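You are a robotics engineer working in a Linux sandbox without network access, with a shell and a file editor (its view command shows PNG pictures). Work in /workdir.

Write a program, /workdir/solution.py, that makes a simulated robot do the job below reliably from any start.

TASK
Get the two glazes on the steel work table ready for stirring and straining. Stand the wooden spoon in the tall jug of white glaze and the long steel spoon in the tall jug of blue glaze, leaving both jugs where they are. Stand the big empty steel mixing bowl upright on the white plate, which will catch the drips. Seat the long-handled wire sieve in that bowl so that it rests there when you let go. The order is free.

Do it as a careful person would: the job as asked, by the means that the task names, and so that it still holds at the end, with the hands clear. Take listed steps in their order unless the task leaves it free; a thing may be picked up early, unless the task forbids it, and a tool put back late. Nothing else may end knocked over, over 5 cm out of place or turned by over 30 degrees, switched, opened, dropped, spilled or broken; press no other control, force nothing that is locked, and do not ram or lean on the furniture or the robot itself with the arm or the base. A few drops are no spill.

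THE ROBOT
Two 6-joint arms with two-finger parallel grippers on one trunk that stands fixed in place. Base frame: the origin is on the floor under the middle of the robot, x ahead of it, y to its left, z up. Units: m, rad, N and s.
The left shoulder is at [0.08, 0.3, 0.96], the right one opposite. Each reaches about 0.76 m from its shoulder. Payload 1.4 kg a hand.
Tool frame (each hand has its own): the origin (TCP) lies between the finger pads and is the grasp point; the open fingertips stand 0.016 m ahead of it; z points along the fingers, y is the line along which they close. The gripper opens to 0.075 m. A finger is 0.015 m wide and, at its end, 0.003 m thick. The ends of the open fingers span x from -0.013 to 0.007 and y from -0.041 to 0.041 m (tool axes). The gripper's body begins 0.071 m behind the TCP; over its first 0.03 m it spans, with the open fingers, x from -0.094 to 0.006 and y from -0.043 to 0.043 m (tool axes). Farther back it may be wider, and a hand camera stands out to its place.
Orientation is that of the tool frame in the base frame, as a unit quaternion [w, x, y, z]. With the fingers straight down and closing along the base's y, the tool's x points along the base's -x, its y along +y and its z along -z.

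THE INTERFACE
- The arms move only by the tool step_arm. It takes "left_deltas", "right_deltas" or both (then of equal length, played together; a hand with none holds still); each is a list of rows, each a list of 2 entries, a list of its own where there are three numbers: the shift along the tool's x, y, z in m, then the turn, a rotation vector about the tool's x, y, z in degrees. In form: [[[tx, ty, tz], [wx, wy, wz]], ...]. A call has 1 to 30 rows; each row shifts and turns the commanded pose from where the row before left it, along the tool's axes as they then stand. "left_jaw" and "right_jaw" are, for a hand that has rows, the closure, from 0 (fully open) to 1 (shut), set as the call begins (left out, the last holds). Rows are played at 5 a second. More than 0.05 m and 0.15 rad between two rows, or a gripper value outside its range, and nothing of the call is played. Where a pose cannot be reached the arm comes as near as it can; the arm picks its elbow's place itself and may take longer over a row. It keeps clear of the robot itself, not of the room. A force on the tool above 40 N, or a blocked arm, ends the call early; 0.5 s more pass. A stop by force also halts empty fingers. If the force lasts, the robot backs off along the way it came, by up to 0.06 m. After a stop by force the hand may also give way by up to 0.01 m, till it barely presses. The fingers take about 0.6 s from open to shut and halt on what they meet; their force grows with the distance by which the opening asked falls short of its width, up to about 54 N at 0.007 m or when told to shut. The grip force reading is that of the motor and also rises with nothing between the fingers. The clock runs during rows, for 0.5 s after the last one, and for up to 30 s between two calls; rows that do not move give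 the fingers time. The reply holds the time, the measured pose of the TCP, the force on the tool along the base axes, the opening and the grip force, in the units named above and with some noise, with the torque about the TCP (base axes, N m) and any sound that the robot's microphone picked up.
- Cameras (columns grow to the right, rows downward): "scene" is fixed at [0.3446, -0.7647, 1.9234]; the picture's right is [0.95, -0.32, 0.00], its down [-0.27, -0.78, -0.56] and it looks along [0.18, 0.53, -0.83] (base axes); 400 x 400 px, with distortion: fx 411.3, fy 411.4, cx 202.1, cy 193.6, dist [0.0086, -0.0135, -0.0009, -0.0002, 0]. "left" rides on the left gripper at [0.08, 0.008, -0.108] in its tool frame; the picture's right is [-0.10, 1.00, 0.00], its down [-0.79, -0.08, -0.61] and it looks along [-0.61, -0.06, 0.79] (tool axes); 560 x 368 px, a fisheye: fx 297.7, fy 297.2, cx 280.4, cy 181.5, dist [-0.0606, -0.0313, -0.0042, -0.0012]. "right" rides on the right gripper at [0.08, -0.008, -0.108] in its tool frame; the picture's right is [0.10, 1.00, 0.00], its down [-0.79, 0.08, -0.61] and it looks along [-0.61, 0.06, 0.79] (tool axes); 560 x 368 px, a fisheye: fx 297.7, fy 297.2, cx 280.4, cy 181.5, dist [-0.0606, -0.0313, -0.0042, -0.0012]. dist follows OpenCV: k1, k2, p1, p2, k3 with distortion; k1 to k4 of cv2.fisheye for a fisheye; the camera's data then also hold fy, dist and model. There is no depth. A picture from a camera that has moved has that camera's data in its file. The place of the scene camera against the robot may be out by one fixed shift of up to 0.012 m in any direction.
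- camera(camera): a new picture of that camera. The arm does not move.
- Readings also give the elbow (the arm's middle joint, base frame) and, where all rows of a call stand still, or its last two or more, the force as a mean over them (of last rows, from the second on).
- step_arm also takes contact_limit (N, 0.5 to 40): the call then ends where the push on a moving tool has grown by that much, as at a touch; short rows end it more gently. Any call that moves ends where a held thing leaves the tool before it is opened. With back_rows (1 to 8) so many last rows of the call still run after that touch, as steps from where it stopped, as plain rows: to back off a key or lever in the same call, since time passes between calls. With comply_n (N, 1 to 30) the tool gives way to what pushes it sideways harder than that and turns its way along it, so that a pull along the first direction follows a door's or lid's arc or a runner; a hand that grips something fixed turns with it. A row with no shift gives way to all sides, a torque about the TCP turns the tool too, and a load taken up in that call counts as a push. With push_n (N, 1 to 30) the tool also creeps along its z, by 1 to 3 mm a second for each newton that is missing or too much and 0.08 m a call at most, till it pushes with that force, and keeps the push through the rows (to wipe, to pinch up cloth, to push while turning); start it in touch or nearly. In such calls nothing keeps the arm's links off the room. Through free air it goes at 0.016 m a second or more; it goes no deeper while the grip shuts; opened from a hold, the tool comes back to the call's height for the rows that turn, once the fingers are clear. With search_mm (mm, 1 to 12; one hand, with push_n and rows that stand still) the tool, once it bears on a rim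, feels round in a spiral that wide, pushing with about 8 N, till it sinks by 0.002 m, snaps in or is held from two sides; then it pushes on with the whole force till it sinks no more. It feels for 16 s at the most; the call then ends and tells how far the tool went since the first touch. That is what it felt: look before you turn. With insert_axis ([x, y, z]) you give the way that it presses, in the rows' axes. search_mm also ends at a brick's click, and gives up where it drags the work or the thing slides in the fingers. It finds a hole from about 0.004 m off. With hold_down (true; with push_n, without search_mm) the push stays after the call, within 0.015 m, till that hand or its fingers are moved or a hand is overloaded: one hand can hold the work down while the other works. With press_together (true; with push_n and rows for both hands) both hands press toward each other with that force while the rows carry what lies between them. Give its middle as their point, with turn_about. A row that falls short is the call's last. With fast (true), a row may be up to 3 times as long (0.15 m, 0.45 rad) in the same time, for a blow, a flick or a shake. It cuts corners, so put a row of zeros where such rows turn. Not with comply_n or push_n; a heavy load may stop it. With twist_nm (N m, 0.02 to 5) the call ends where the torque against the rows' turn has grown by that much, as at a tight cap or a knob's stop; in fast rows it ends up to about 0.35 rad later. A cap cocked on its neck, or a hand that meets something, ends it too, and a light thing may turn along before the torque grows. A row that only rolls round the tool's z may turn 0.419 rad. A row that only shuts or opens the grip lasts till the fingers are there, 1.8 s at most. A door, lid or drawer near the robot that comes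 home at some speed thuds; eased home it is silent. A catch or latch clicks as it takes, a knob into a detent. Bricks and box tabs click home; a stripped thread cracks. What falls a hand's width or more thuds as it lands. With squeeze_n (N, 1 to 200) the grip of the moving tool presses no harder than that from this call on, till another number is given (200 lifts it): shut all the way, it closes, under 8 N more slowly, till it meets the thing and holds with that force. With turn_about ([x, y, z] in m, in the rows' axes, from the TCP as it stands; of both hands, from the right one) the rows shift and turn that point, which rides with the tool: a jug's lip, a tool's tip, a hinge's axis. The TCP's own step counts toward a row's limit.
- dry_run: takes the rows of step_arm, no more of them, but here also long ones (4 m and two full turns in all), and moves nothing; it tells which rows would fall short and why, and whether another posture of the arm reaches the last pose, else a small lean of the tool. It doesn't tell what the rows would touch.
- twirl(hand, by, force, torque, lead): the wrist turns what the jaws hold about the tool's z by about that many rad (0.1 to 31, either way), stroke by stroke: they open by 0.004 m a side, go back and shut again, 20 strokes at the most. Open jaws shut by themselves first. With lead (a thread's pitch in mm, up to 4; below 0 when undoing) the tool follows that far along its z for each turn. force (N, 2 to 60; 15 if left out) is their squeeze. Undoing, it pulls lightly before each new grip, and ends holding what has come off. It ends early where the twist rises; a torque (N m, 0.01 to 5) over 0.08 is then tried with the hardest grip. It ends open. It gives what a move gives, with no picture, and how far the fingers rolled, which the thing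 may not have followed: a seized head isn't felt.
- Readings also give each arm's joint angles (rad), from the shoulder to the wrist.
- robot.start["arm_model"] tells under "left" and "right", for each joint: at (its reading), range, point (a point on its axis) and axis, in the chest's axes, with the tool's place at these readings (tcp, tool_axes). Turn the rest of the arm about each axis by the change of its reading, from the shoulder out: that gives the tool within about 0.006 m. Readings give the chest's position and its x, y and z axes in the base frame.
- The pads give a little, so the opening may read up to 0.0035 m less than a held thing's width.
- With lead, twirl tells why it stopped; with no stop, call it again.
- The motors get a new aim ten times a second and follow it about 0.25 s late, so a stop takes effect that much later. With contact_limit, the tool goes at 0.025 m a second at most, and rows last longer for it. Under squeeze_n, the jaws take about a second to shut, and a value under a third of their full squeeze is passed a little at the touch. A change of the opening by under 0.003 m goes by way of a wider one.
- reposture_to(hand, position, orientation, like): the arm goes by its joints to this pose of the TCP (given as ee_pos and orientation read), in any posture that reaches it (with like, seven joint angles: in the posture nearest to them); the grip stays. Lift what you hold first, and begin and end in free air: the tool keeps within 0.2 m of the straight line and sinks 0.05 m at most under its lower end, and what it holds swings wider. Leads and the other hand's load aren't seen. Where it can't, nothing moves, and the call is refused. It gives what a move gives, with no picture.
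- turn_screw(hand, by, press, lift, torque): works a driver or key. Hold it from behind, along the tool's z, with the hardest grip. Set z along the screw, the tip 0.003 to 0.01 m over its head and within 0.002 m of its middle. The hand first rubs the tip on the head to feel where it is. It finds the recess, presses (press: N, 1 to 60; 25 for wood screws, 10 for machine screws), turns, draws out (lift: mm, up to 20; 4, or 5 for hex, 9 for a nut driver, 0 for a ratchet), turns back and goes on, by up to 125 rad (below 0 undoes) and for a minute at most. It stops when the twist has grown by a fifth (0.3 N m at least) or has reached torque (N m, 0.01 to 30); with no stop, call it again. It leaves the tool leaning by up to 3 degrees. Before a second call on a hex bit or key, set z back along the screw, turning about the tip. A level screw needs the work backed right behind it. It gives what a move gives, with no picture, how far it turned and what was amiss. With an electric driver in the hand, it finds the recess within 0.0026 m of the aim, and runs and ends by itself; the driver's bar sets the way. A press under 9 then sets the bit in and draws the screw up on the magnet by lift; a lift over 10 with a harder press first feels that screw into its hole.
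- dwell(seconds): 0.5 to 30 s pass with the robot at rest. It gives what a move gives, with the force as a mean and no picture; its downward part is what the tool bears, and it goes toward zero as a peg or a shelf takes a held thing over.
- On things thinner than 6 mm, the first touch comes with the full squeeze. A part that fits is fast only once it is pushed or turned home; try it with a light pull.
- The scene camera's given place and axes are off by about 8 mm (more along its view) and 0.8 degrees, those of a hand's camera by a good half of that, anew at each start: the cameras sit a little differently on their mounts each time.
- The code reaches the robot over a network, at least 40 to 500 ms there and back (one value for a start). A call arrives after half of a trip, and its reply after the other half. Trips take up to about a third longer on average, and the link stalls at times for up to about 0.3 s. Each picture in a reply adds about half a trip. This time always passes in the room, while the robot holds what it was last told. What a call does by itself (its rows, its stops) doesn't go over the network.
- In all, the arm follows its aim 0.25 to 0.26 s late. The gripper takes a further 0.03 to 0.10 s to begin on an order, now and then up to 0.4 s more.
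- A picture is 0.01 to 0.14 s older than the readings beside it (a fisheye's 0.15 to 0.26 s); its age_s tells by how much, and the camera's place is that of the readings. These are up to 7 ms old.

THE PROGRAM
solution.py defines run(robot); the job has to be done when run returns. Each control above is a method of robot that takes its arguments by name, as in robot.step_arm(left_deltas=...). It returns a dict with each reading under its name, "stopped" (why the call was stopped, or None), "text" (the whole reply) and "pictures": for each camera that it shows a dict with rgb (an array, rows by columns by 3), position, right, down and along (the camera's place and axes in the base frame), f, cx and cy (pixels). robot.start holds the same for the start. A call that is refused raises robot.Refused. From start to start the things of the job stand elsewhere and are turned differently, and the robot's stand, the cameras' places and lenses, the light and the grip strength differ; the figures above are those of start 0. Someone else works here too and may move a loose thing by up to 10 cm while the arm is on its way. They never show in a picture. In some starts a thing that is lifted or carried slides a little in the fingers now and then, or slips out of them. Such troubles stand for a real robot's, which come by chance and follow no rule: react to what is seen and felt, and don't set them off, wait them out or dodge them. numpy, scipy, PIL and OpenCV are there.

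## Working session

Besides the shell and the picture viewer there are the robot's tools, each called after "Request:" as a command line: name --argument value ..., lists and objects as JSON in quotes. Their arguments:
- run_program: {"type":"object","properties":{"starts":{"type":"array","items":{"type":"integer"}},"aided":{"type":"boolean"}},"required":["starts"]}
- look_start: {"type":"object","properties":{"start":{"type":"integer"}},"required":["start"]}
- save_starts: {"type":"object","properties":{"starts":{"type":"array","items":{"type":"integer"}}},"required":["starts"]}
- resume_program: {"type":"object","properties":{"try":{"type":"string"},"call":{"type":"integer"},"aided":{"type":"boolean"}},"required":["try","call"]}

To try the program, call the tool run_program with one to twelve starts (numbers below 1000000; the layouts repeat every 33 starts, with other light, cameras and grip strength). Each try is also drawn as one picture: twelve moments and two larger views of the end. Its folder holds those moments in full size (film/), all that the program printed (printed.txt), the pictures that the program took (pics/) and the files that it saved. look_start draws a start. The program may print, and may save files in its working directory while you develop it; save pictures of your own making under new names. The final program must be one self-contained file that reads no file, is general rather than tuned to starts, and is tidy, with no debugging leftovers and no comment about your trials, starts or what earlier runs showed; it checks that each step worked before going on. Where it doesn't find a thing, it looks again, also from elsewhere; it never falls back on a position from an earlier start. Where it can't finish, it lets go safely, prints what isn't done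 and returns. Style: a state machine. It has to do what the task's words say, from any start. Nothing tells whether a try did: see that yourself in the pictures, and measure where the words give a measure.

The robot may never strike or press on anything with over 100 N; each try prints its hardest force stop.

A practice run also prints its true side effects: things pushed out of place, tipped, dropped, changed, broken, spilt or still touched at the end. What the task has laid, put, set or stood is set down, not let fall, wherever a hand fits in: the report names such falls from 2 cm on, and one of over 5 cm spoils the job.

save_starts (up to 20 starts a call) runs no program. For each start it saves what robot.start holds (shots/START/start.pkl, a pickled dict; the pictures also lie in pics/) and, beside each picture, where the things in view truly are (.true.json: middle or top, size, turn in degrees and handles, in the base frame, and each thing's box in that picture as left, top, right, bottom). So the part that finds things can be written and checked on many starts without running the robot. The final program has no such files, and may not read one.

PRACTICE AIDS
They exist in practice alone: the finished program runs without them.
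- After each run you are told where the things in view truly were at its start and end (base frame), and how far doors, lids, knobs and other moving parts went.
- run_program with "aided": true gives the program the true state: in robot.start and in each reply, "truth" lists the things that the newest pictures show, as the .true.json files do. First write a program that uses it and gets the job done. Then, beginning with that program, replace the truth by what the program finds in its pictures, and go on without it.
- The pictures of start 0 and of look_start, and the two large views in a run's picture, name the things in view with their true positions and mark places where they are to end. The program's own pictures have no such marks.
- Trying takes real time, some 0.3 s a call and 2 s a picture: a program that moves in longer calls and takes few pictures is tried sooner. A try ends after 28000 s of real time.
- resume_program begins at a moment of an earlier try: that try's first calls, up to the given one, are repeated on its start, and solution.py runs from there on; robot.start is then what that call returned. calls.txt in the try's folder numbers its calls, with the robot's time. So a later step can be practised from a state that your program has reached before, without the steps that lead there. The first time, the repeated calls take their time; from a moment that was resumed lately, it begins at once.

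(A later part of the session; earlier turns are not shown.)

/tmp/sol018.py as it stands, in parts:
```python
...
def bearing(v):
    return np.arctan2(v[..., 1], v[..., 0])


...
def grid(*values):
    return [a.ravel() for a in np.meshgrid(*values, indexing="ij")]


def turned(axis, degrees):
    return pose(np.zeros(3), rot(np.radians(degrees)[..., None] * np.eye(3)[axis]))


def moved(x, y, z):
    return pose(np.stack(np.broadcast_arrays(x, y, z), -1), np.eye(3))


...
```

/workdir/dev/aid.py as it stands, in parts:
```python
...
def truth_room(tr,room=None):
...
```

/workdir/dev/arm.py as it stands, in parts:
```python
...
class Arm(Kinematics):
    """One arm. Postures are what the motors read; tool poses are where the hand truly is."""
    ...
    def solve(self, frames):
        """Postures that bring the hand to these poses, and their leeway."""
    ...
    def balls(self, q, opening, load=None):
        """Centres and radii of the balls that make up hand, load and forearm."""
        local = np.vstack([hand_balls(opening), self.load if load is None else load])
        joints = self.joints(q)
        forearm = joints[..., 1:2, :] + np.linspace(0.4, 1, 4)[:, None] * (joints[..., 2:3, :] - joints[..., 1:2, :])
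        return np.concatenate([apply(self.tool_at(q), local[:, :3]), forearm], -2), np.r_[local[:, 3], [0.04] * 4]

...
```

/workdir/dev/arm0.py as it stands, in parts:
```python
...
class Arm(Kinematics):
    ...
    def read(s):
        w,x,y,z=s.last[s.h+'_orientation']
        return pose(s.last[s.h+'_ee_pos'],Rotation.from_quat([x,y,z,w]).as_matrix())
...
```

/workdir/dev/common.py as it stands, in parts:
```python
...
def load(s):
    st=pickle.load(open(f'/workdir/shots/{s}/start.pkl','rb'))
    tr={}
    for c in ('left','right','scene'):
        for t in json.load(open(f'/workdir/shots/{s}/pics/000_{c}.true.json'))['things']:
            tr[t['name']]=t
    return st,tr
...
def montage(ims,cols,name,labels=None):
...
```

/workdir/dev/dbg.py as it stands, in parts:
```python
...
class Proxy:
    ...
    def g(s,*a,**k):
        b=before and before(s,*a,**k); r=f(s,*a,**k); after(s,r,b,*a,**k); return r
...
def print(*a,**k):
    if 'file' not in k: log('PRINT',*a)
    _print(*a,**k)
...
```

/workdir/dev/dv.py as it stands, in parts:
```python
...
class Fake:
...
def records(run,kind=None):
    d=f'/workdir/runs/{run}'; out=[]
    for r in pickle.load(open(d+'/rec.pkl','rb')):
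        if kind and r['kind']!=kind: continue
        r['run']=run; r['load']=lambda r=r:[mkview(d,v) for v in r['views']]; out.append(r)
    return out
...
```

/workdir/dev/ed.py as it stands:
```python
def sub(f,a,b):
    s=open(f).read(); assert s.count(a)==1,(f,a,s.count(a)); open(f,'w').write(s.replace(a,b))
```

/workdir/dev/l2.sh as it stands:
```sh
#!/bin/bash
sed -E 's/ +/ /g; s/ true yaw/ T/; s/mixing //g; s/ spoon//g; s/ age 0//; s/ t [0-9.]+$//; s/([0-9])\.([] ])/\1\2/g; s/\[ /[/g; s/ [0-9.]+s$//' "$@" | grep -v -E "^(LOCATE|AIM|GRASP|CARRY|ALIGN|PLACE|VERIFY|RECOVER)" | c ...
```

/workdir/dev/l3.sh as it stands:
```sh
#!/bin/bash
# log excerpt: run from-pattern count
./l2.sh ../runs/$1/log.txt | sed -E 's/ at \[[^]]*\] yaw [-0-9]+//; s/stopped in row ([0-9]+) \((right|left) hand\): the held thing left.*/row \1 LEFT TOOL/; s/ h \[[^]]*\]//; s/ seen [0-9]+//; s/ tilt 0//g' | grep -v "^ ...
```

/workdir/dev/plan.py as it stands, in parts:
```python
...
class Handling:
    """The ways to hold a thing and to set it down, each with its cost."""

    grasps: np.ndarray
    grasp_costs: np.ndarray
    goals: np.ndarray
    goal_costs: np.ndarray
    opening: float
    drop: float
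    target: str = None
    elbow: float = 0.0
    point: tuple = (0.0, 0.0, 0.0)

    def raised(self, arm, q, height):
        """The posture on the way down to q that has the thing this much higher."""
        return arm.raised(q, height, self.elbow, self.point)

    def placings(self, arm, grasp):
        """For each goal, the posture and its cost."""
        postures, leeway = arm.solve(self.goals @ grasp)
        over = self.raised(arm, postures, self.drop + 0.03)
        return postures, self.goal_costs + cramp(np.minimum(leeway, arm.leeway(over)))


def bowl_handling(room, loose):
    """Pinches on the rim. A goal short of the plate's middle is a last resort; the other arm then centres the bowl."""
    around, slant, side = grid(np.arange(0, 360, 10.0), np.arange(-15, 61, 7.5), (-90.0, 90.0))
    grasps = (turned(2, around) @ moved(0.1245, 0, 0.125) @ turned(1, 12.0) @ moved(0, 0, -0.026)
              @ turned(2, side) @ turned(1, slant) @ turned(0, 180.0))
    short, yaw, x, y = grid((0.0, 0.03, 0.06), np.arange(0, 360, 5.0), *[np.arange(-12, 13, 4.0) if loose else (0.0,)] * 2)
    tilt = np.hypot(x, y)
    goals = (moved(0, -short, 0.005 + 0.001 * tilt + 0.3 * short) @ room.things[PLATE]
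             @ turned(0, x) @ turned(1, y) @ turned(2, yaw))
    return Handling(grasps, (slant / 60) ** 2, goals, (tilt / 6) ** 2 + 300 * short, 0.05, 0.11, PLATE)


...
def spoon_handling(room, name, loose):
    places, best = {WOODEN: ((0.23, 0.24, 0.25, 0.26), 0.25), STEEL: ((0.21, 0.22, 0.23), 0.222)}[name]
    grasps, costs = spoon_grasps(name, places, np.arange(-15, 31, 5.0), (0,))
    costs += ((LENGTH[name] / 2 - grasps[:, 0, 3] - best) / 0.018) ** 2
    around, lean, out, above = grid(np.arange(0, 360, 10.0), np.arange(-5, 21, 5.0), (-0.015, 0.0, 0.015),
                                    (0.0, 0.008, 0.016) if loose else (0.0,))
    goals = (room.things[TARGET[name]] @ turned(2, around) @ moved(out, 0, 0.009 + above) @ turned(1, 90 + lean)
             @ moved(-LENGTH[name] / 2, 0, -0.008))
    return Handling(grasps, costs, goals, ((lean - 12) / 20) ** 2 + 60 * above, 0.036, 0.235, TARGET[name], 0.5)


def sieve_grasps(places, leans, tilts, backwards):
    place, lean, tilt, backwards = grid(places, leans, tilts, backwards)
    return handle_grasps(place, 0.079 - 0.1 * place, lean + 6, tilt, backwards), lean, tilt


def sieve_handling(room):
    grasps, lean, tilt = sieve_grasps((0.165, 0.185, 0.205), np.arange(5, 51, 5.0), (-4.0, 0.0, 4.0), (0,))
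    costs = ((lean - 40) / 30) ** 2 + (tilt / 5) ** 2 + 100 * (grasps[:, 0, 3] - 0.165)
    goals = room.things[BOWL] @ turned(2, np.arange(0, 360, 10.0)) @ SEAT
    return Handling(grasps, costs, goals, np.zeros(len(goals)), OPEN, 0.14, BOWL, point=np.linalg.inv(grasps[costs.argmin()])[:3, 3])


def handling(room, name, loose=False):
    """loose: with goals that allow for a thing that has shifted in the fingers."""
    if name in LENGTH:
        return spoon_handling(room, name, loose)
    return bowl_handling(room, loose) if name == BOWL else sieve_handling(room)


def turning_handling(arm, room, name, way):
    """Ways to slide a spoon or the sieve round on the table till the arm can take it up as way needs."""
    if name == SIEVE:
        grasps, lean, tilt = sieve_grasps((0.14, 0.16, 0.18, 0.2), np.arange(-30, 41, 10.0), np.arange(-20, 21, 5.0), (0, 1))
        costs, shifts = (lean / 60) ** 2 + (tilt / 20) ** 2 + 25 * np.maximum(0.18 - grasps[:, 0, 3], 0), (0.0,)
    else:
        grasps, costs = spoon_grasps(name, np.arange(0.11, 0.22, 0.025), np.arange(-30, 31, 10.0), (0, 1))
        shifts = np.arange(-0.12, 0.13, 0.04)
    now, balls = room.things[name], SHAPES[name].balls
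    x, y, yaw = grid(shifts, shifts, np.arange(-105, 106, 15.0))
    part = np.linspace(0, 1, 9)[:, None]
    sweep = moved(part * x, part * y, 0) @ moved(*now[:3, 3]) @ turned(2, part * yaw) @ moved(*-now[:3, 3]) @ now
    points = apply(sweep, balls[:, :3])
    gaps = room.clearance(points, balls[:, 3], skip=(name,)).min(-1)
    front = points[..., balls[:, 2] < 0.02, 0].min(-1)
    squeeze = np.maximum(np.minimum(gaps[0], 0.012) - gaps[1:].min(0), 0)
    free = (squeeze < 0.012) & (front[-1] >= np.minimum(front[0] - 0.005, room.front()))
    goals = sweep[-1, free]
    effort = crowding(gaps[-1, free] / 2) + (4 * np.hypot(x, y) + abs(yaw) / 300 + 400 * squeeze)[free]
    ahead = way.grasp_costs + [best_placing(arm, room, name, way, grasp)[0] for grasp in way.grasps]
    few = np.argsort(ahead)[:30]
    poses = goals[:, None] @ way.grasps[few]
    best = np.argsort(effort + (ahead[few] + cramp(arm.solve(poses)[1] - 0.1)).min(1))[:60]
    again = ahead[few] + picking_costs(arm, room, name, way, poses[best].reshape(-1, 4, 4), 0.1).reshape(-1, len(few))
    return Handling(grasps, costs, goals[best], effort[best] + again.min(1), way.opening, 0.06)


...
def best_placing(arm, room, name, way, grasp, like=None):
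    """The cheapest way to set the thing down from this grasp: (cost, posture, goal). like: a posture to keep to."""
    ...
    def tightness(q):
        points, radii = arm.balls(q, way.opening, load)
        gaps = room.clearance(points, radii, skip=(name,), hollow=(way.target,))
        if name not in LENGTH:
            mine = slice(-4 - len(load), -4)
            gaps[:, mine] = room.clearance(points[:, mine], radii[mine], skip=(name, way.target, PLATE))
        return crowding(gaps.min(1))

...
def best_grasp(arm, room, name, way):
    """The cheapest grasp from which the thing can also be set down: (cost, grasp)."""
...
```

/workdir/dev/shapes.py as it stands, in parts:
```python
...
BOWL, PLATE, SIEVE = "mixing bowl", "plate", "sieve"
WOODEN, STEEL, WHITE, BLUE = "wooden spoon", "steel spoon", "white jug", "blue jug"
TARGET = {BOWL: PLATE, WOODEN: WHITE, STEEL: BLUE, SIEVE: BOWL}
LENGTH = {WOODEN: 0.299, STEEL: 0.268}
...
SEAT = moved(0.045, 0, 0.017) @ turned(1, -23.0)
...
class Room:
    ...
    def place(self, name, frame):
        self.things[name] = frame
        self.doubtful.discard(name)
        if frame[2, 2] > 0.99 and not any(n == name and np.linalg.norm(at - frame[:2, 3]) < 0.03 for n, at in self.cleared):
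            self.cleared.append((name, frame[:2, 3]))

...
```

Request:
run_program --starts '[211,200,204,215,218,223,225,228]' --aided true

```text
start 211: the program ran to its end; ended at 525 s after 285 calls; force stops 0; side effects: none; picture: runs/027_start211/film.png
truly, at the start (base frame, m): wooden spoon middle [0.46, -0.38, 0.908], turned 90.0 degrees; white glaze jug middle [0.482, -0.151, 1.002], turned -75.0 degrees; serving spoon middle [0.52, -0.4, 0.911], turned 90.0 degrees; blue glaze jug middle [0.492, -0.018, 1.0], turned 16.0 degrees; steel mixing bowl middle [0.65, -0.4, 0.962], turned 90.0 degrees; plate top [0.515, 0.21, 0.905], turned 90.0 degrees; sieve middle [0.483, 0.527, 0.946], turned -91.0 degrees; teal gel colour middle [0.478, -0.597, 0.956], turned 85.0 degrees; white plate middle [0.515, 0.21, 0.913], turned 90.0 degrees; egg yellow gel colour middle [0.49, -0.649, 0.956], turned 100.0 degrees; lid middle [0.478, -0.597, 1.008], turned 85.0 degrees; white gel colour middle [0.478, -0.701, 0.956], turned 115.0 degrees; lid middle [0.49, -0.649, 1.008], turned 100.0 degrees; lid middle [0.478, -0.701, 1.008], turned 115.0 degrees; red rubber spatula middle [0.534, -0.817, 1.02], turned 101.0 degrees; utensil crock middle [0.54, -0.84, 0.98], turned 90.0 degrees
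truly, at the end (base frame, m): wooden spoon middle [0.46, -0.38, 0.908], turned 90.0 degrees; white glaze jug middle [0.482, -0.151, 1.002], turned -75.0 degrees; serving spoon middle [0.52, -0.4, 0.911], turned 90.0 degrees; blue glaze jug middle [0.492, -0.018, 1.0], turned 16.0 degrees; steel mixing bowl middle [0.517, 0.219, 0.967], turned 138.0 degrees; plate top [0.515, 0.21, 0.905], turned 90.0 degrees; sieve middle [0.44, 0.509, 0.913], turned 168.0 degrees; lid middle [0.478, -0.597, 1.008], turned 85.0 degrees; lid middle [0.478, -0.701, 1.008], turned 115.0 degrees; teal gel colour middle [0.478, -0.597, 0.956], turned 85.0 degrees; egg yellow gel colour middle [0.49, -0.649, 0.956], turned 100.0 degrees
CARRY: dropped on purpose
LOCATE: the sieve is nowhere to be seen
LOCATE: the sieve is nowhere to be seen
Not done: the wooden spoon is not seen in the white jug.
Not done: the steel spoon is not seen in the blue jug.
Not done: the sieve is not seen in the mixing bowl.

start 200: the program ran to its end; ended at 1431 s after 736 calls; force stops 0; side effects: none; picture: runs/027_start200/film.png
truly, at the start (base frame, m): wooden spoon middle [0.46, -0.38, 0.908], turned 90.0 degrees; white glaze jug middle [0.482, -0.151, 1.002], turned -75.0 degrees; serving spoon middle [0.52, -0.4, 0.911], turned 90.0 degrees; blue glaze jug middle [0.492, -0.018, 1.0], turned 16.0 degrees; steel mixing bowl middle [0.65, -0.4, 0.962], turned 90.0 degrees; plate top [0.515, 0.21, 0.905], turned 90.0 degrees; sieve middle [0.419, 0.556, 0.946], turned -172.0 degrees; teal gel colour middle [0.478, -0.597, 0.956], turned 85.0 degrees; white plate middle [0.515, 0.21, 0.913], turned 90.0 degrees; egg yellow gel colour middle [0.49, -0.649, 0.956],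 turned 100.0 degrees; lid middle [0.478, -0.597, 1.008], turned 85.0 degrees; white gel colour middle [0.478, -0.701, 0.956], turned 115.0 degrees; lid middle [0.49, -0.649, 1.008], turned 100.0 degrees; lid middle [0.478, -0.701, 1.008], turned 115.0 degrees; red rubber spatula middle [0.534, -0.817, 1.02], turned 101.0 degrees; utensil crock middle [0.54, -0.84, 0.98], turned 90.0 degrees
truly, at the end (base frame, m): wooden spoon middle [0.46, -0.38, 0.908], turned 90.0 degrees; white glaze jug middle [0.482, -0.151, 1.002], turned -75.0 degrees; serving spoon middle [0.52, -0.4, 0.911], turned 90.0 degrees; blue glaze jug middle [0.492, -0.018, 1.0], turned 16.0 degrees; steel mixing bowl middle [0.511, 0.217, 0.967], turned 122.0 degrees; sieve middle [0.44, 0.528, 0.913], turned 153.0 degrees; lid middle [0.478, -0.597, 1.008], turned 85.0 degrees; lid middle [0.49, -0.649, 1.008], turned 100.0 degrees; lid middle [0.478, -0.701, 1.008], turned 115.0 degrees; teal gel colour middle [0.478, -0.597, 0.956], turned 85.0 degrees; egg yellow gel colour middle [0.49, -0.649, 0.956], turned 100.0 degrees
CARRY: dropped on purpose
APPROACH: no way to take hold of the sieve
APPROACH: no way to take hold of the sieve
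APPROACH: no way to take hold of the sieve
APPROACH: no way to take hold of the sieve
APPROACH: no way to take hold of the sieve
APPROACH: no way to take hold of the sieve
LOCATE: the sieve is nowhere to be seen
Not done: the wooden spoon is not seen in the white jug.
Not done: the steel spoon is not seen in the blue jug.
Not done: the sieve is not seen in the mixing bowl.

start 204: the program ran to its end; ended at 612 s after 310 calls; force stops 0; side effects: none; picture: runs/027_start204/film.png
truly, at the start (base frame, m): wooden spoon middle [0.46, -0.43, 0.908], turned 90.0 degrees; white glaze jug middle [0.482, -0.201, 1.002], turned -75.0 degrees; griddle stand middle [-1.065, -0.272, 0.325], turned 90.0 degrees; serving spoon middle [0.52, -0.45, 0.911], turned 90.0 degrees; blue glaze jug middle [0.492, -0.068, 1.0], turned 16.0 degrees; steel mixing bowl middle [0.65, -0.45, 0.962], turned 90.0 degrees; plate top [0.515, 0.16, 0.905], turned 90.0 degrees; sieve middle [0.528, 0.463, 0.946], turned 178.0 degrees; white plate middle [0.515, 0.16, 0.913], turned 90.0 degrees; teal gel colour middle [0.478, -0.647, 0.956], turned 85.0 degrees; large sponge crumb middle [0.492, 0.012, 0.904], turned 110.0 degrees; lid middle [0.478, -0.647, 1.008], turned 85.0 degrees; egg yellow gel colour middle [0.49, -0.699, 0.956], turned 100.0 degrees; lid middle [0.49, -0.699, 1.008], turned 100.0 degrees; white gel colour middle [0.478, -0.751, 0.956], turned 115.0 degrees; lid middle [0.478, -0.751, 1.008], turned 115.0 degrees
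truly, at the end (base frame, m): wooden spoon middle [0.46, -0.43, 0.908], turned 90.0 degrees; white glaze jug middle [0.482, -0.201, 1.002], turned -75.0 degrees; griddle stand middle [-1.065, -0.272, 0.325], turned 90.0 degrees; serving spoon middle [0.52, -0.45, 0.911], turned 90.0 degrees; blue glaze jug middle [0.492, -0.068, 1.0], turned 16.0 degrees; steel mixing bowl middle [0.514, 0.167, 0.967], turned 134.0 degrees; plate top [0.515, 0.16, 0.905], turned 90.0 degrees; sieve middle [0.444, 0.462, 0.913], turned 158.0 degrees; lid middle [0.478, -0.647, 1.008], turned 85.0 degrees; lid middle [0.49, -0.699, 1.008], turned 100.0 degrees; teal gel colour middle [0.478, -0.647, 0.956], turned 85.0 degrees; lid middle [0.478, -0.751, 1.008], turned 115.0 degrees
CARRY: dropped on purpose
LOCATE: the sieve is nowhere to be seen
LOCATE: the sieve is nowhere to be seen
LOCATE: the sieve is nowhere to be seen
Not done: the wooden spoon is not seen in the white jug.
Not done: the steel spoon is not seen in the blue jug.
Not done: the sieve is not seen in the mixing bowl.

start 215: the program ran to its end; ended at 697 s after 372 calls; force stops 0; side effects: sieve on the floor; picture: runs/027_start215/film.png
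truly, at the start (base frame, m): wooden spoon middle [0.46, -0.43, 0.908], turned 90.0 degrees; white glaze jug middle [0.482, -0.201, 1.002], turned -75.0 degrees; serving spoon middle [0.52, -0.45, 0.911], turned 90.0 degrees; blue glaze jug middle [0.492, -0.068, 1.0], turned 16.0 degrees; steel mixing bowl middle [0.65, -0.45, 0.962], turned 90.0 degrees; plate top [0.515, 0.16, 0.905], turned 90.0 degrees; sieve middle [0.431, 0.467, 0.946], turned -170.0 degrees; white plate middle [0.515, 0.16, 0.913], turned 90.0 degrees; teal gel colour middle [0.478, -0.647, 0.956], turned 85.0 degrees; large sponge crumb middle [0.492, 0.012, 0.904], turned 110.0 degrees; lid middle [0.478, -0.647, 1.008], turned 85.0 degrees; egg yellow gel colour middle [0.49, -0.699, 0.956], turned 100.0 degrees; white gel colour middle [0.478, -0.751, 0.956], turned 115.0 degrees
truly, at the end (base frame, m): wooden spoon middle [0.46, -0.43, 0.908], turned 90.0 degrees; white glaze jug middle [0.482, -0.201, 1.002], turned -75.0 degrees; serving spoon middle [0.52, -0.45, 0.911], turned 90.0 degrees; blue glaze jug middle [0.492, -0.068, 1.0], turned 16.0 degrees; steel mixing bowl middle [0.511, 0.164, 0.967], turned 121.0 degrees; sieve middle [0.335, 0.749, 0.029], turned -11.0 degrees; lid middle [0.478, -0.647, 1.008], turned 85.0 degrees; teal gel colour middle [0.478, -0.647, 0.956], turned 85.0 degrees; lid middle [0.478, -0.751, 1.008], turned 115.0 degrees
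truly, parts that move: blender key slides from 0 (shut) to 2 (open) mm: -0 at the start, -0 to -0 on the way, -0 at the end
CARRY: stopped in row 1 (right hand): the held thing left the tool; the commanded pose is now the measured one
CARRY: stopped in row 13 (right hand): the held thing left the tool; the commanded pose is now the measured one
CARRY: dropped on purpose
LOCATE: the sieve is nowhere to be seen
LOCATE: the sieve is nowhere to be seen
LOCATE: the sieve is nowhere to be seen
Not done: the wooden spoon is not seen in the white jug.
Not done: the steel spoon is not seen in the blue jug.
Not done: the sieve is not seen in the mixing bowl.

start 218: the program ran to its end; ended at 571 s after 300 calls; force stops 0; side effects: sieve on the floor; picture: runs/027_start218/film.png
truly, at the start (base frame, m): wooden spoon middle [0.46, -0.43, 0.908], turned 90.0 degrees; white glaze jug middle [0.482, -0.201, 1.002], turned -75.0 degrees; griddle stand middle [-1.065, -0.272, 0.325], turned 90.0 degrees; serving spoon middle [0.52, -0.45, 0.911], turned 90.0 degrees; blue glaze jug middle [0.492, -0.068, 1.0], turned 16.0 degrees; steel mixing bowl middle [0.65, -0.45, 0.962], turned 90.0 degrees; plate top [0.515, 0.16, 0.905], turned 90.0 degrees; sieve middle [0.429, 0.479, 0.946], turned -160.0 degrees; white plate middle [0.515, 0.16, 0.913], turned 90.0 degrees; teal gel colour middle [0.478, -0.647, 0.956], turned 85.0 degrees; large sponge crumb middle [0.492, 0.012, 0.904], turned 110.0 degrees; lid middle [0.478, -0.647, 1.008], turned 85.0 degrees; egg yellow gel colour middle [0.49, -0.699, 0.956], turned 100.0 degrees; lid middle [0.49, -0.699, 1.008], turned 100.0 degrees; white gel colour middle [0.478, -0.751, 0.956], turned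 115.0 degrees; lid middle [0.478, -0.751, 1.008], turned 115.0 degrees
truly, at the end (base frame, m): wooden spoon middle [0.46, -0.43, 0.908], turned 90.0 degrees; white glaze jug middle [0.482, -0.201, 1.002], turned -75.0 degrees; griddle stand middle [-1.065, -0.272, 0.325], turned 90.0 degrees; serving spoon middle [0.52, -0.45, 0.911], turned 90.0 degrees; blue glaze jug middle [0.492, -0.068, 1.0], turned 16.0 degrees; steel mixing bowl middle [0.521, 0.172, 0.967], turned 132.0 degrees; plate top [0.515, 0.16, 0.905], turned 90.0 degrees; lid middle [0.478, -0.647, 1.008], turned 85.0 degrees; lid middle [0.49, -0.699, 1.008], turned 100.0 degrees; teal gel colour middle [0.478, -0.647, 0.956], turned 85.0 degrees; lid middle [0.478, -0.751, 1.008], turned 115.0 degrees
CARRY: stopped in row 11 (left hand): the held thing left the tool; the commanded pose is now the measured one
LOCATE: the sieve is nowhere to be seen
LOCATE: the sieve is nowhere to be seen
LOCATE: the sieve is nowhere to be seen
Not done: the wooden spoon is not seen in the white jug.
Not done: the steel spoon is not seen in the blue jug.
Not done: the sieve is not seen in the mixing bowl.

start 223: the program ran to its end; ended at 539 s after 312 calls; force stops 0; side effects: sieve on the floor; picture: runs/027_start223/film.png
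truly, at the start (base frame, m): wooden spoon middle [0.46, -0.38, 0.908], turned 90.0 degrees; white glaze jug middle [0.482, -0.151, 1.002], turned -75.0 degrees; serving spoon middle [0.52, -0.4, 0.911], turned 90.0 degrees; blue glaze jug middle [0.492, -0.018, 1.0], turned 16.0 degrees; steel mixing bowl middle [0.65, -0.4, 0.962], turned 90.0 degrees; plate top [0.515, 0.21, 0.905], turned 90.0 degrees; sieve middle [0.526, 0.535, 0.946], turned 176.0 degrees; teal gel colour middle [0.478, -0.597, 0.956], turned 85.0 degrees; white plate middle [0.515, 0.21, 0.913], turned 90.0 degrees; egg yellow gel colour middle [0.49, -0.649, 0.956], turned 100.0 degrees; lid middle [0.478, -0.597, 1.008], turned 85.0 degrees; white gel colour middle [0.478, -0.701, 0.956], turned 115.0 degrees; lid middle [0.49, -0.649, 1.008], turned 100.0 degrees; lid middle [0.478, -0.701, 1.008], turned 115.0 degrees; red rubber spatula middle [0.534, -0.817, 1.02], turned 101.0 degrees; utensil crock middle [0.54, -0.84, 0.98], turned 90.0 degrees
truly, at the end (base frame, m): wooden spoon middle [0.46, -0.38, 0.908], turned 90.0 degrees; white glaze jug middle [0.482, -0.151, 1.002], turned -75.0 degrees; serving spoon middle [0.52, -0.4, 0.911], turned 90.0 degrees; blue glaze jug middle [0.492, -0.018, 1.0], turned 16.0 degrees; steel mixing bowl middle [0.516, 0.209, 0.967], turned 139.0 degrees; plate top [0.515, 0.21, 0.905], turned 90.0 degrees; sieve middle [0.272, 0.452, 0.029], turned -9.0 degrees; lid middle [0.478, -0.597, 1.008], turned 85.0 degrees; lid middle [0.49, -0.649, 1.008], turned 100.0 degrees; lid middle [0.478, -0.701, 1.008], turned 115.0 degrees; teal gel colour middle [0.478, -0.597, 0.956], turned 85.0 degrees; egg yellow gel colour middle [0.49, -0.649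, 0.956], turned 100.0 degrees
CARRY: dropped on purpose
LOCATE: the sieve is nowhere to be seen
LOCATE: the sieve is nowhere to be seen
LOCATE: the sieve is nowhere to be seen
Not done: the wooden spoon is not seen in the white jug.
Not done: the steel spoon is not seen in the blue jug.
Not done: the sieve is not seen in the mixing bowl.

start 225: the program ran to its end; ended at 596 s after 301 calls; force stops 0; side effects: none; picture: runs/027_start225/film.png
truly, at the start (base frame, m): wooden spoon middle [0.41, -0.48, 0.908], turned 90.0 degrees; white glaze jug middle [0.432, -0.251, 1.002], turned -75.0 degrees; griddle stand middle [-1.115, -0.322, 0.325], turned 90.0 degrees; serving spoon middle [0.667, -0.401, 0.911], turned -3.0 degrees; blue glaze jug middle [0.442, -0.118, 1.0], turned 16.0 degrees; steel mixing bowl middle [0.66, -0.531, 0.962], turned -3.0 degrees; plate top [0.465, 0.11, 0.905], turned 90.0 degrees; sieve middle [0.48, 0.44, 0.946], turned -180.0 degrees; teal gel colour middle [0.428, -0.697, 0.956], turned 85.0 degrees; white plate middle [0.465, 0.11, 0.913], turned 90.0 degrees; lid middle [0.428, -0.697, 1.008], turned 85.0 degrees; egg yellow gel colour middle [0.44, -0.749, 0.956], turned 100.0 degrees; white gel colour middle [0.428, -0.801, 0.956], turned 115.0 degrees; lid middle [0.44, -0.749, 1.008], turned 100.0 degrees; lid middle [0.428, -0.801, 1.008], turned 115.0 degrees; red rubber spatula middle [0.484, -0.917, 1.02], turned 101.0 degrees
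truly, at the end (base frame, m): wooden spoon middle [0.41, -0.48, 0.908], turned 90.0 degrees; white glaze jug middle [0.432, -0.251, 1.002], turned -75.0 degrees; griddle stand middle [-1.115, -0.322, 0.325], turned 90.0 degrees; serving spoon middle [0.667, -0.401, 0.911], turned -3.0 degrees; blue glaze jug middle [0.442, -0.118, 1.0], turned 16.0 degrees; steel mixing bowl middle [0.463, 0.116, 0.967], turned 52.0 degrees; plate top [0.465, 0.11, 0.905], turned 90.0 degrees; sieve middle [0.394, 0.442, 0.913], turned -155.0 degrees; lid middle [0.428, -0.697, 1.008], turned 85.0 degrees; lid middle [0.44, -0.749, 1.008], turned 100.0 degrees
truly, parts that move: glucose pump slides from 0 (shut) to 22 (open) mm: -0 at the start, -0 to -0 on the way, -0 at the end; blender key slides from 0 (shut) to 2 (open) mm: -0 at the start, -0 to -0 on the way, -0 at the end
CARRY: dropped on purpose
LOCATE: the sieve is nowhere to be seen
LOCATE: the sieve is nowhere to be seen
LOCATE: the sieve is nowhere to be seen
Not done: the wooden spoon is not seen in the white jug.
Not done: the steel spoon is not seen in the blue jug.
Not done: the sieve is not seen in the mixing bowl.

start 228: the program ran to its end; ended at 573 s after 302 calls; force stops 0; side effects: none; picture: runs/027_start228/film.png
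truly, at the start (base frame, m): wooden spoon middle [0.46, -0.43, 0.908], turned 90.0 degrees; white glaze jug middle [0.482, -0.201, 1.002], turned -75.0 degrees; griddle stand middle [-1.065, -0.272, 0.325], turned 90.0 degrees; serving spoon middle [0.52, -0.45, 0.911], turned 90.0 degrees; blue glaze jug middle [0.492, -0.068, 1.0], turned 16.0 degrees; steel mixing bowl middle [0.65, -0.45, 0.962], turned 90.0 degrees; plate top [0.515, 0.16, 0.905], turned 90.0 degrees; sieve middle [0.411, 0.503, 0.946], turned -155.0 degrees; white plate middle [0.515, 0.16, 0.913], turned 90.0 degrees; teal gel colour middle [0.478, -0.647, 0.956], turned 85.0 degrees; large sponge crumb middle [0.492, 0.012, 0.904], turned 110.0 degrees; lid middle [0.478, -0.647, 1.008], turned 85.0 degrees; egg yellow gel colour middle [0.49, -0.699, 0.956], turned 100.0 degrees; lid middle [0.49, -0.699, 1.008], turned 100.0 degrees; white gel colour middle [0.478, -0.751, 0.956], turned 115.0 degrees; lid middle [0.478, -0.751, 1.008], turned 115.0 degrees
truly, at the end (base frame, m): wooden spoon middle [0.46, -0.43, 0.908], turned 90.0 degrees; white glaze jug middle [0.482, -0.201, 1.002], turned -75.0 degrees; griddle stand middle [-1.065, -0.272, 0.325], turned 90.0 degrees; serving spoon middle [0.52, -0.45, 0.911], turned 90.0 degrees; blue glaze jug middle [0.492, -0.068, 1.0], turned 16.0 degrees; steel mixing bowl middle [0.514, 0.169, 0.967], turned 124.0 degrees; plate top [0.515, 0.16, 0.905], turned 90.0 degrees; sieve middle [0.444, 0.496, 0.913], turned -150.0 degrees; lid middle [0.478, -0.647, 1.008], turned 85.0 degrees; lid middle [0.49, -0.699, 1.008], turned 100.0 degrees; teal gel colour middle [0.478, -0.647, 0.956], turned 85.0 degrees; lid middle [0.478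, -0.751, 1.008], turned 115.0 degrees
CARRY: dropped on purpose
LOCATE: the sieve is nowhere to be seen
LOCATE: the sieve is nowhere to be seen
LOCATE: the sieve is nowhere to be seen
Not done: the wooden spoon is not seen in the white jug.
Not done: the steel spoon is not seen in the blue jug.
Not done: the sieve is not seen in the mixing bowl.
```

```bash
cd /workdir/dev; for s in 211 200 204 215 218 223 225 228; do echo == $s; ./l3.sh 027_start$s 'drawn in|DROP' 9 | grep -E "drawn|DROP|MOVED|LEFT|search sieve|held" | head -7; done
```

```text
== 211
 DROP stage 1 0.41 [0.477, 0.531, 0.951] -126.0 5
 DROPPED [0.441, 0.512, 0.913] 163.0 64
 search sieve False 0.26 tilt 21 ERR [-9 -50 21] T 168 tilt 64
 search sieve False 0.28 tilt 12 ERR [-10 -59 30] T 168 tilt 64
== 200
 drawn in ERR [18 2 -2] T -172 tilt 3 open 0.0251
 DROP stage 2 0.26 [0.489, 0.55, 0.957] -172.0 10
 DROPPED [0.44, 0.528, 0.913] 153.0 64
 search sieve False 0.29 tilt 10 ERR [-7 -74 31] T 153 tilt 64
== 204
 drawn in ERR [6 4 -1] T 178 tilt 2 open 0.0255
 DROP stage 2 0.39 [0.524, 0.462, 0.984] 178.0 3
 DROPPED [0.444, 0.462, 0.913] 158.0 64
 search sieve False 0.29 tilt 12 ERR [-6 -72 26] T 158 tilt 64
== 215
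 drawn in ERR [14 1 -5] T -170 tilt 6 open 0.0256
 held sieve 0.40 shift [-1 0 -4] turn [0 4 1] open 0.0256 tilt 7 ERR [3 -1 4] T -170 tilt 7
 DROP stage 3 0.60 [0.481, 0.311, 1.159] 159.0 12
 !!MOVED bowl [0.511, 0.168, 0.967] 119.0 0 -> [0.516, 0.163, 0.971] 121.0 5 calls 169 170
 !!MOVED bowl [0.516, 0.163, 0.971] 121.0 5 -> [0.511, 0.164, 0.967] 121.0 0 calls 170 171
 DROPPED [0.335, 0.749, 0.029] -11.0 174
== 218
 drawn in ERR [5 -4 -5] T -159 tilt 5 open 0.0254
 STOP 101 row 11 LEFT TOOL
 !!MOVED sieve [0.363, 0.472, 0.876] -40.0 94 -> [0.264, 0.552, 0.029] -17.0 174 calls 101 102
 search sieve False 0.25 tilt 13 ERR [428 -47 911] T -17 tilt 174 age 1
 search sieve False 0.28 tilt 13 ERR [490 6 913] T -17 tilt 174 age 1
 search sieve False 0.40 tilt 19 ERR [438 64 909] T -17 tilt 174 age 1
== 223
 drawn in ERR [6 8 -3] T 176 tilt 4 open 0.0257
 held sieve 0.48 shift [-1 -0 10] turn [-0 29 1] open 0.0257 tilt 31 ERR [8 3 -9] T 176 tilt 33
 DROP stage 3 0.47 [0.488, 0.41, 1.138] 164.0 25
 DROPPED [0.272, 0.452, 0.029] -9.0 174
== 225
 drawn in ERR [4 4 -2] T -178 tilt 3 open 0.0257
 DROP stage 2 0.94 [0.474, 0.437, 1.042] -178.0 4
 DROPPED [0.394, 0.442, 0.913] -155.0 64
== 228
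 DROP stage 1 0.81 [0.495, 0.505, 0.953] -154.0 6
 DROPPED [0.444, 0.497, 0.913] -154.0 64
 search sieve False 0.27 tilt 11 ERR [-15 -34 32] T -150 tilt 64
 search sieve False 0.33 tilt 12 ERR [-15 -27 25] T -150 tilt 64
```

```bash
cd /workdir/dev; mkdir -p bak19; cp core.py shapes.py vis.py outl.py eyes.py arm.py plan.py job.py dbg.py bak19/; export OMP_NUM_THREADS=1; python3 - <<'E'
from dv import *
ims=[];lab=[]
for run,k in (('027_start204',1),('027_start228',1),('027_start200',1)):
    R=[r for r in records(run,'search') if r['args'][0]==SIEVE and SIEVE in r['things']]
    vs=R[0]['load']()
    for v in (vs[0],vs[1],vs[4]): ims.append(v.rgb.copy()); lab.append(run[9:])
montage(ims,3,'/tmp/m.png',lab)
st,tr=load(0); a=Arm(Fake(st),'left'); print(np.degrees(a.low),np.degrees(a.high),a.links,a.reach)
E
```

```text
[-173.    -88.02  -11.73  -74.24  -88.   -118.01] [148.   117.98 161.27 101.76  88.   117.99] [0.02 0.26 0.25 0.07] [0.04 0.   0.17]
```

View /tmp/m.png

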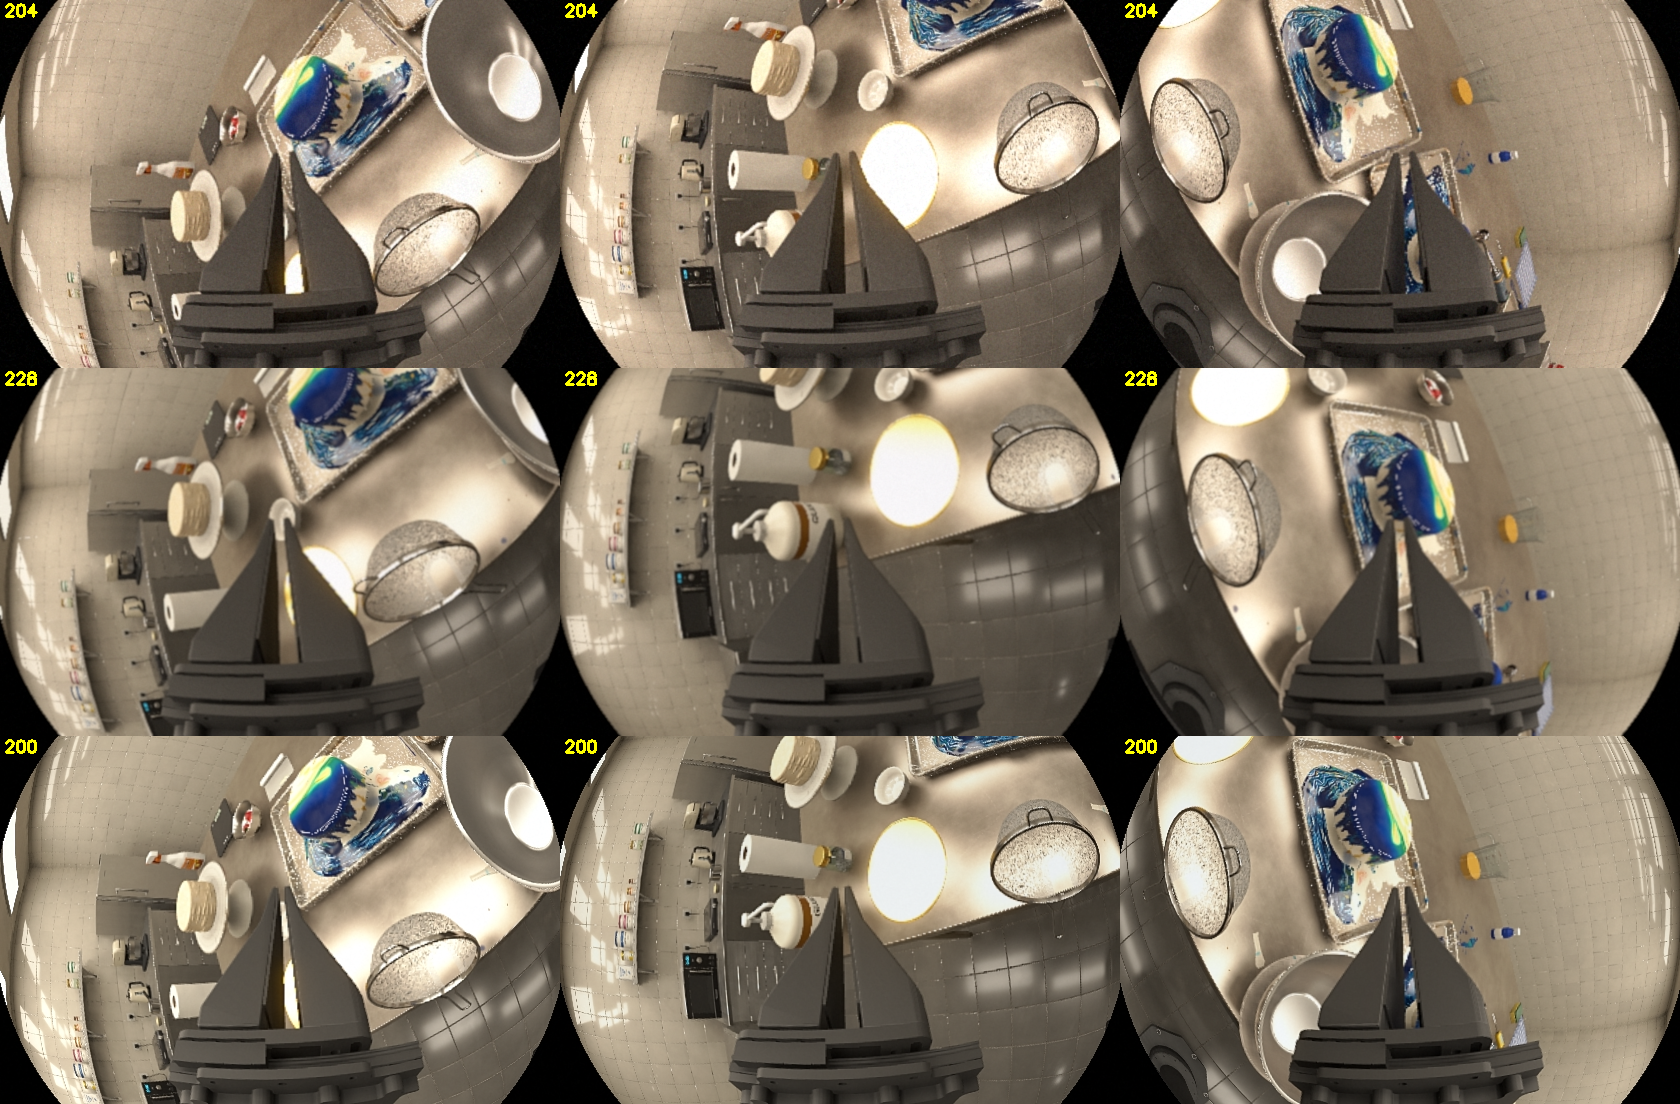

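```bash
cd /workdir/dev; export OMP_NUM_THREADS=1; python3 - <<'E'
from ed import sub
s=open('plan.py').read()
a=s.index('def sieve_grasps'); b=s.index('def handling(')
s=s[:a]+'''def sieve_handling(room):
    """Pinches on the rim, clear of handle and ear. The handle is best kept along the table, where a slip does least harm."""
    grasps, around, slant = rim_grasps(SIEVE_RIM, 0.085, 0.015, np.r_[-140:-39:10.0, 40:141:10.0], np.arange(-30, 61, 7.5))
    goals = moved(*room.things[BOWL][:3, 3]) @ turned(2, np.arange(0, 360, 10.0)) @ SEAT
    return Handling(grasps, (slant / 60) ** 2 + (around / 120) ** 2, goals, 4 * goals[:, 0, 0] ** 2, 0.05, 0.024, 0.14, BOWL)


'''+s[b:]
open('plan.py','w').write(s)
sub('plan.py','''def bowl_handling(room, loose):
    """Pinches on the rim. A goal short of the plate's middle is a last resort; the other arm then centres the bowl."""
    around, slant, side = grid(np.arange(0, 360, 10.0), np.arange(-15, 61, 7.5), (-90.0, 90.0))
    grasps = (turned(2, around) @ moved(0.1245, 0, 0.125) @ turned(1, 12.0) @ moved(0, 0, -0.026)
              @ turned(2, side) @ turned(1, slant) @ turned(0, 180.0))
''','''def rim_grasps(rim, radius, depth, arounds, slants):
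    """Pinches on a round rim, slanted about the line along which the fingers close."""
    around, slant, side = grid(arounds, slants, (-90.0, 90.0))
    return (rim @ turned(2, around) @ moved(radius, 0, 0) @ turned(1, 12.0) @ moved(0, 0, -depth)
            @ turned(2, side) @ turned(1, slant) @ turned(0, 180.0)), around, slant


def bowl_handling(room, loose):
    """Pinches on the rim. A goal short of the plate's middle is a last resort; the other arm then centres the bowl."""
    grasps, _, slant = rim_grasps(moved(0, 0, 0.125), 0.1245, 0.026, np.arange(0, 360, 10.0), np.arange(-15, 61, 7.5))
''')
sub('plan.py',"300 * short, 0.05, 0.11, PLATE)","300 * short, 0.05, 0.05, 0.11, PLATE)")
sub('plan.py',"60 * above, 0.036, 0.235,","60 * above, 0.036, 0.036, 0.235,")
sub('plan.py',"again.min(1), way.opening, 0.06)","again.min(1), way.opening, way.release, 0.06)")
sub('plan.py',"    opening: float\n","    opening: float\n    release: float\n")
sub('plan.py',"        points, radii = arm.balls(q, way.opening, load)","        points, radii = arm.balls(q, way.release, load)")
sub('shapes.py',"SEAT = ","SIEVE_RIM = moved(0, 0, 0.079) @ turned(1, 5.7)\nSEAT = ")
E
cat > p10.py <<'E'
from dv import *
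import sys
for s in map(int,sys.argv[1:]) if sys.argv[1:] else range(33):
    st,tr=load(s); room=truth_room(tr); arm=Arm(Fake(st),'left')
    if PLATE not in room.things: room.place(PLATE,moved(.465,.11,.9))
    room.place(BOWL,room.things[PLATE]@moved(0,0,.005))
    for name,yaw in ((WOODEN,-5),(STEEL,26)): room.place(name,moved(*room.things[TARGET[name]][:3,3])@turned(2,yaw)@moved(0,0,0.009)@turned(1,108.0)@moved(-LENGTH[name]/2,0,-0.008))
    t0=time.time(); way=handling(room,SIEVE); c,g=best_grasp(arm,room,SIEVE,way); F=room.things[SIEVE]
    o='%2d (%.2f %.2f) yaw %4.0f c %.1f'%(s,*F[:2,3],np.degrees(bearing(F[:3,0])),c)
    if g is not None:
        c2,q,goal=best_placing(arm,room,SIEVE,way,g)
        o+=' around %.0f slant %.0f pick %s -> yaw %.0f c %.1f %s %.1fs'%(np.degrees(bearing(g[:3,3])),np.degrees(np.arccos(-g[2,2])),np.degrees(arm.solve(F@g)[0]).round(),np.degrees(bearing(goal[:3,0])),c2,np.degrees(q).round(),time.time()-t0)
    print(o,flush=True)
E
python3 p10.py 0 1 2 3 4 5 6 11 13 14 16 20 22 27 29 30 32
```

```text
 0 (0.48 0.42) yaw   95 c 3.2 around 51 slant 19 pick [ 32.  20.  72.  71. -10. -27.] -> yaw 90 c 3.0 [-15.  20.  64.  82.  25. -61.] 0.4s
 1 (0.54 0.51) yaw  147 c 3.2 around 51 slant 19 pick [ 28.  23.  69.  71.   8. -80.] -> yaw 90 c 3.0 [ -7.  29.  52.  82.  23. -52.] 0.4s
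 2 (0.48 0.56) yaw -172 c 3.7 around 41 slant 17 pick [  31.   16.   79.   70.    8. -107.] -> yaw 90 c 3.5 [ -3.  25.  55.  87.  13. -40.] 0.4s
 3 (0.48 0.47) yaw  160 c 3.2 around 51 slant 19 pick [  21.    8.   87.   70.   13. -100.] -> yaw 90 c 3.0 [-15.  20.  64.  82.  25. -61.] 0.4s
 4 (0.51 0.43) yaw   85 c 3.2 around 51 slant 19 pick [ 32.  33.  54.  79. -12. -17.] -> yaw 90 c 3.0 [-15.  20.  64.  82.  25. -61.] 0.4s
 5 (0.63 0.50) yaw  178 c 4.2 around 41 slant 20 pick [  16.   52.   21.   96.   17. -113.] -> yaw 90 c 3.1 [-11.  35.  40.  88.  21. -47.] 0.3s
 6 (0.59 0.46) yaw  178 c 4.0 around -41 slant 44 pick [ 26.  24.  75.  37.   2. -26.] -> yaw 100 c 3.5 [-5. 40. 33. 82. -9. 22.] 0.4s
11 (0.52 0.55) yaw  -93 c 4.1 around -51 slant 19 pick [24. 24. 67. 71. -7. 78.] -> yaw -120 c 3.9 [-20.  19.  65.  80. -23.  55.] 0.4s
13 (0.48 0.59) yaw  -91 c 4.1 around -51 slant 19 pick [31. 21. 72. 70. -9. 83.] -> yaw -120 c 3.9 [-13.  17.  67.  82. -25.  63.] 0.4s
14 (0.64 0.47) yaw -176 c 4.7 around -41 slant 51 pick [ 22.  30.  71.  30.  14. -33.] -> yaw 110 c 4.1 [  2.  40.  36.  71. -10.  18.] 0.2s
16 (0.52 0.56) yaw  -91 c 4.1 around -51 slant 19 pick [25. 24. 67. 71. -7. 77.] -> yaw -120 c 3.9 [-20.  19.  65.  80. -23.  55.] 0.4s
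20 (0.49 0.50) yaw -160 c 3.9 around -41 slant 44 pick [ 31.   4. 101.  33.  14. -39.] -> yaw 100 c 3.4 [-5. 40. 33. 82. -9. 22.] 0.4s
22 (0.47 0.46) yaw   86 c 3.2 around 51 slant 19 pick [ 38.  29.  59.  78. -13. -12.] -> yaw 90 c 3.0 [ -8.  16.  69.  78.  23. -53.] 0.4s
27 (0.54 0.44) yaw -180 c 3.5 around -41 slant 37 pick [ 27.  17.  82.  44.  -1. -27.] -> yaw 100 c 3.2 [-13.  36.  38.  87.  -4.  15.] 0.4s
29 (0.46 0.37) yaw   90 c 3.2 around 51 slant 19 pick [ 28.  13.  82.  69. -10. -26.] -> yaw 90 c 3.0 [-25.  14.  71.  86.  27. -72.] 0.4s
30 (0.47 0.53) yaw -155 c 3.9 around -41 slant 44 pick [ 35.   3. 102.  33.  14. -39.] -> yaw 100 c 3.4 [-5. 40. 33. 82. -9. 22.] 0.4s
32 (0.54 0.64) yaw -180 c 3.3 around 41 slant 20 pick [ 35.  40.  43.  82.  13. -96.] -> yaw 90 c 3.1 [ 11.   8.  79.  71.  13. -25.] 0.4s
```

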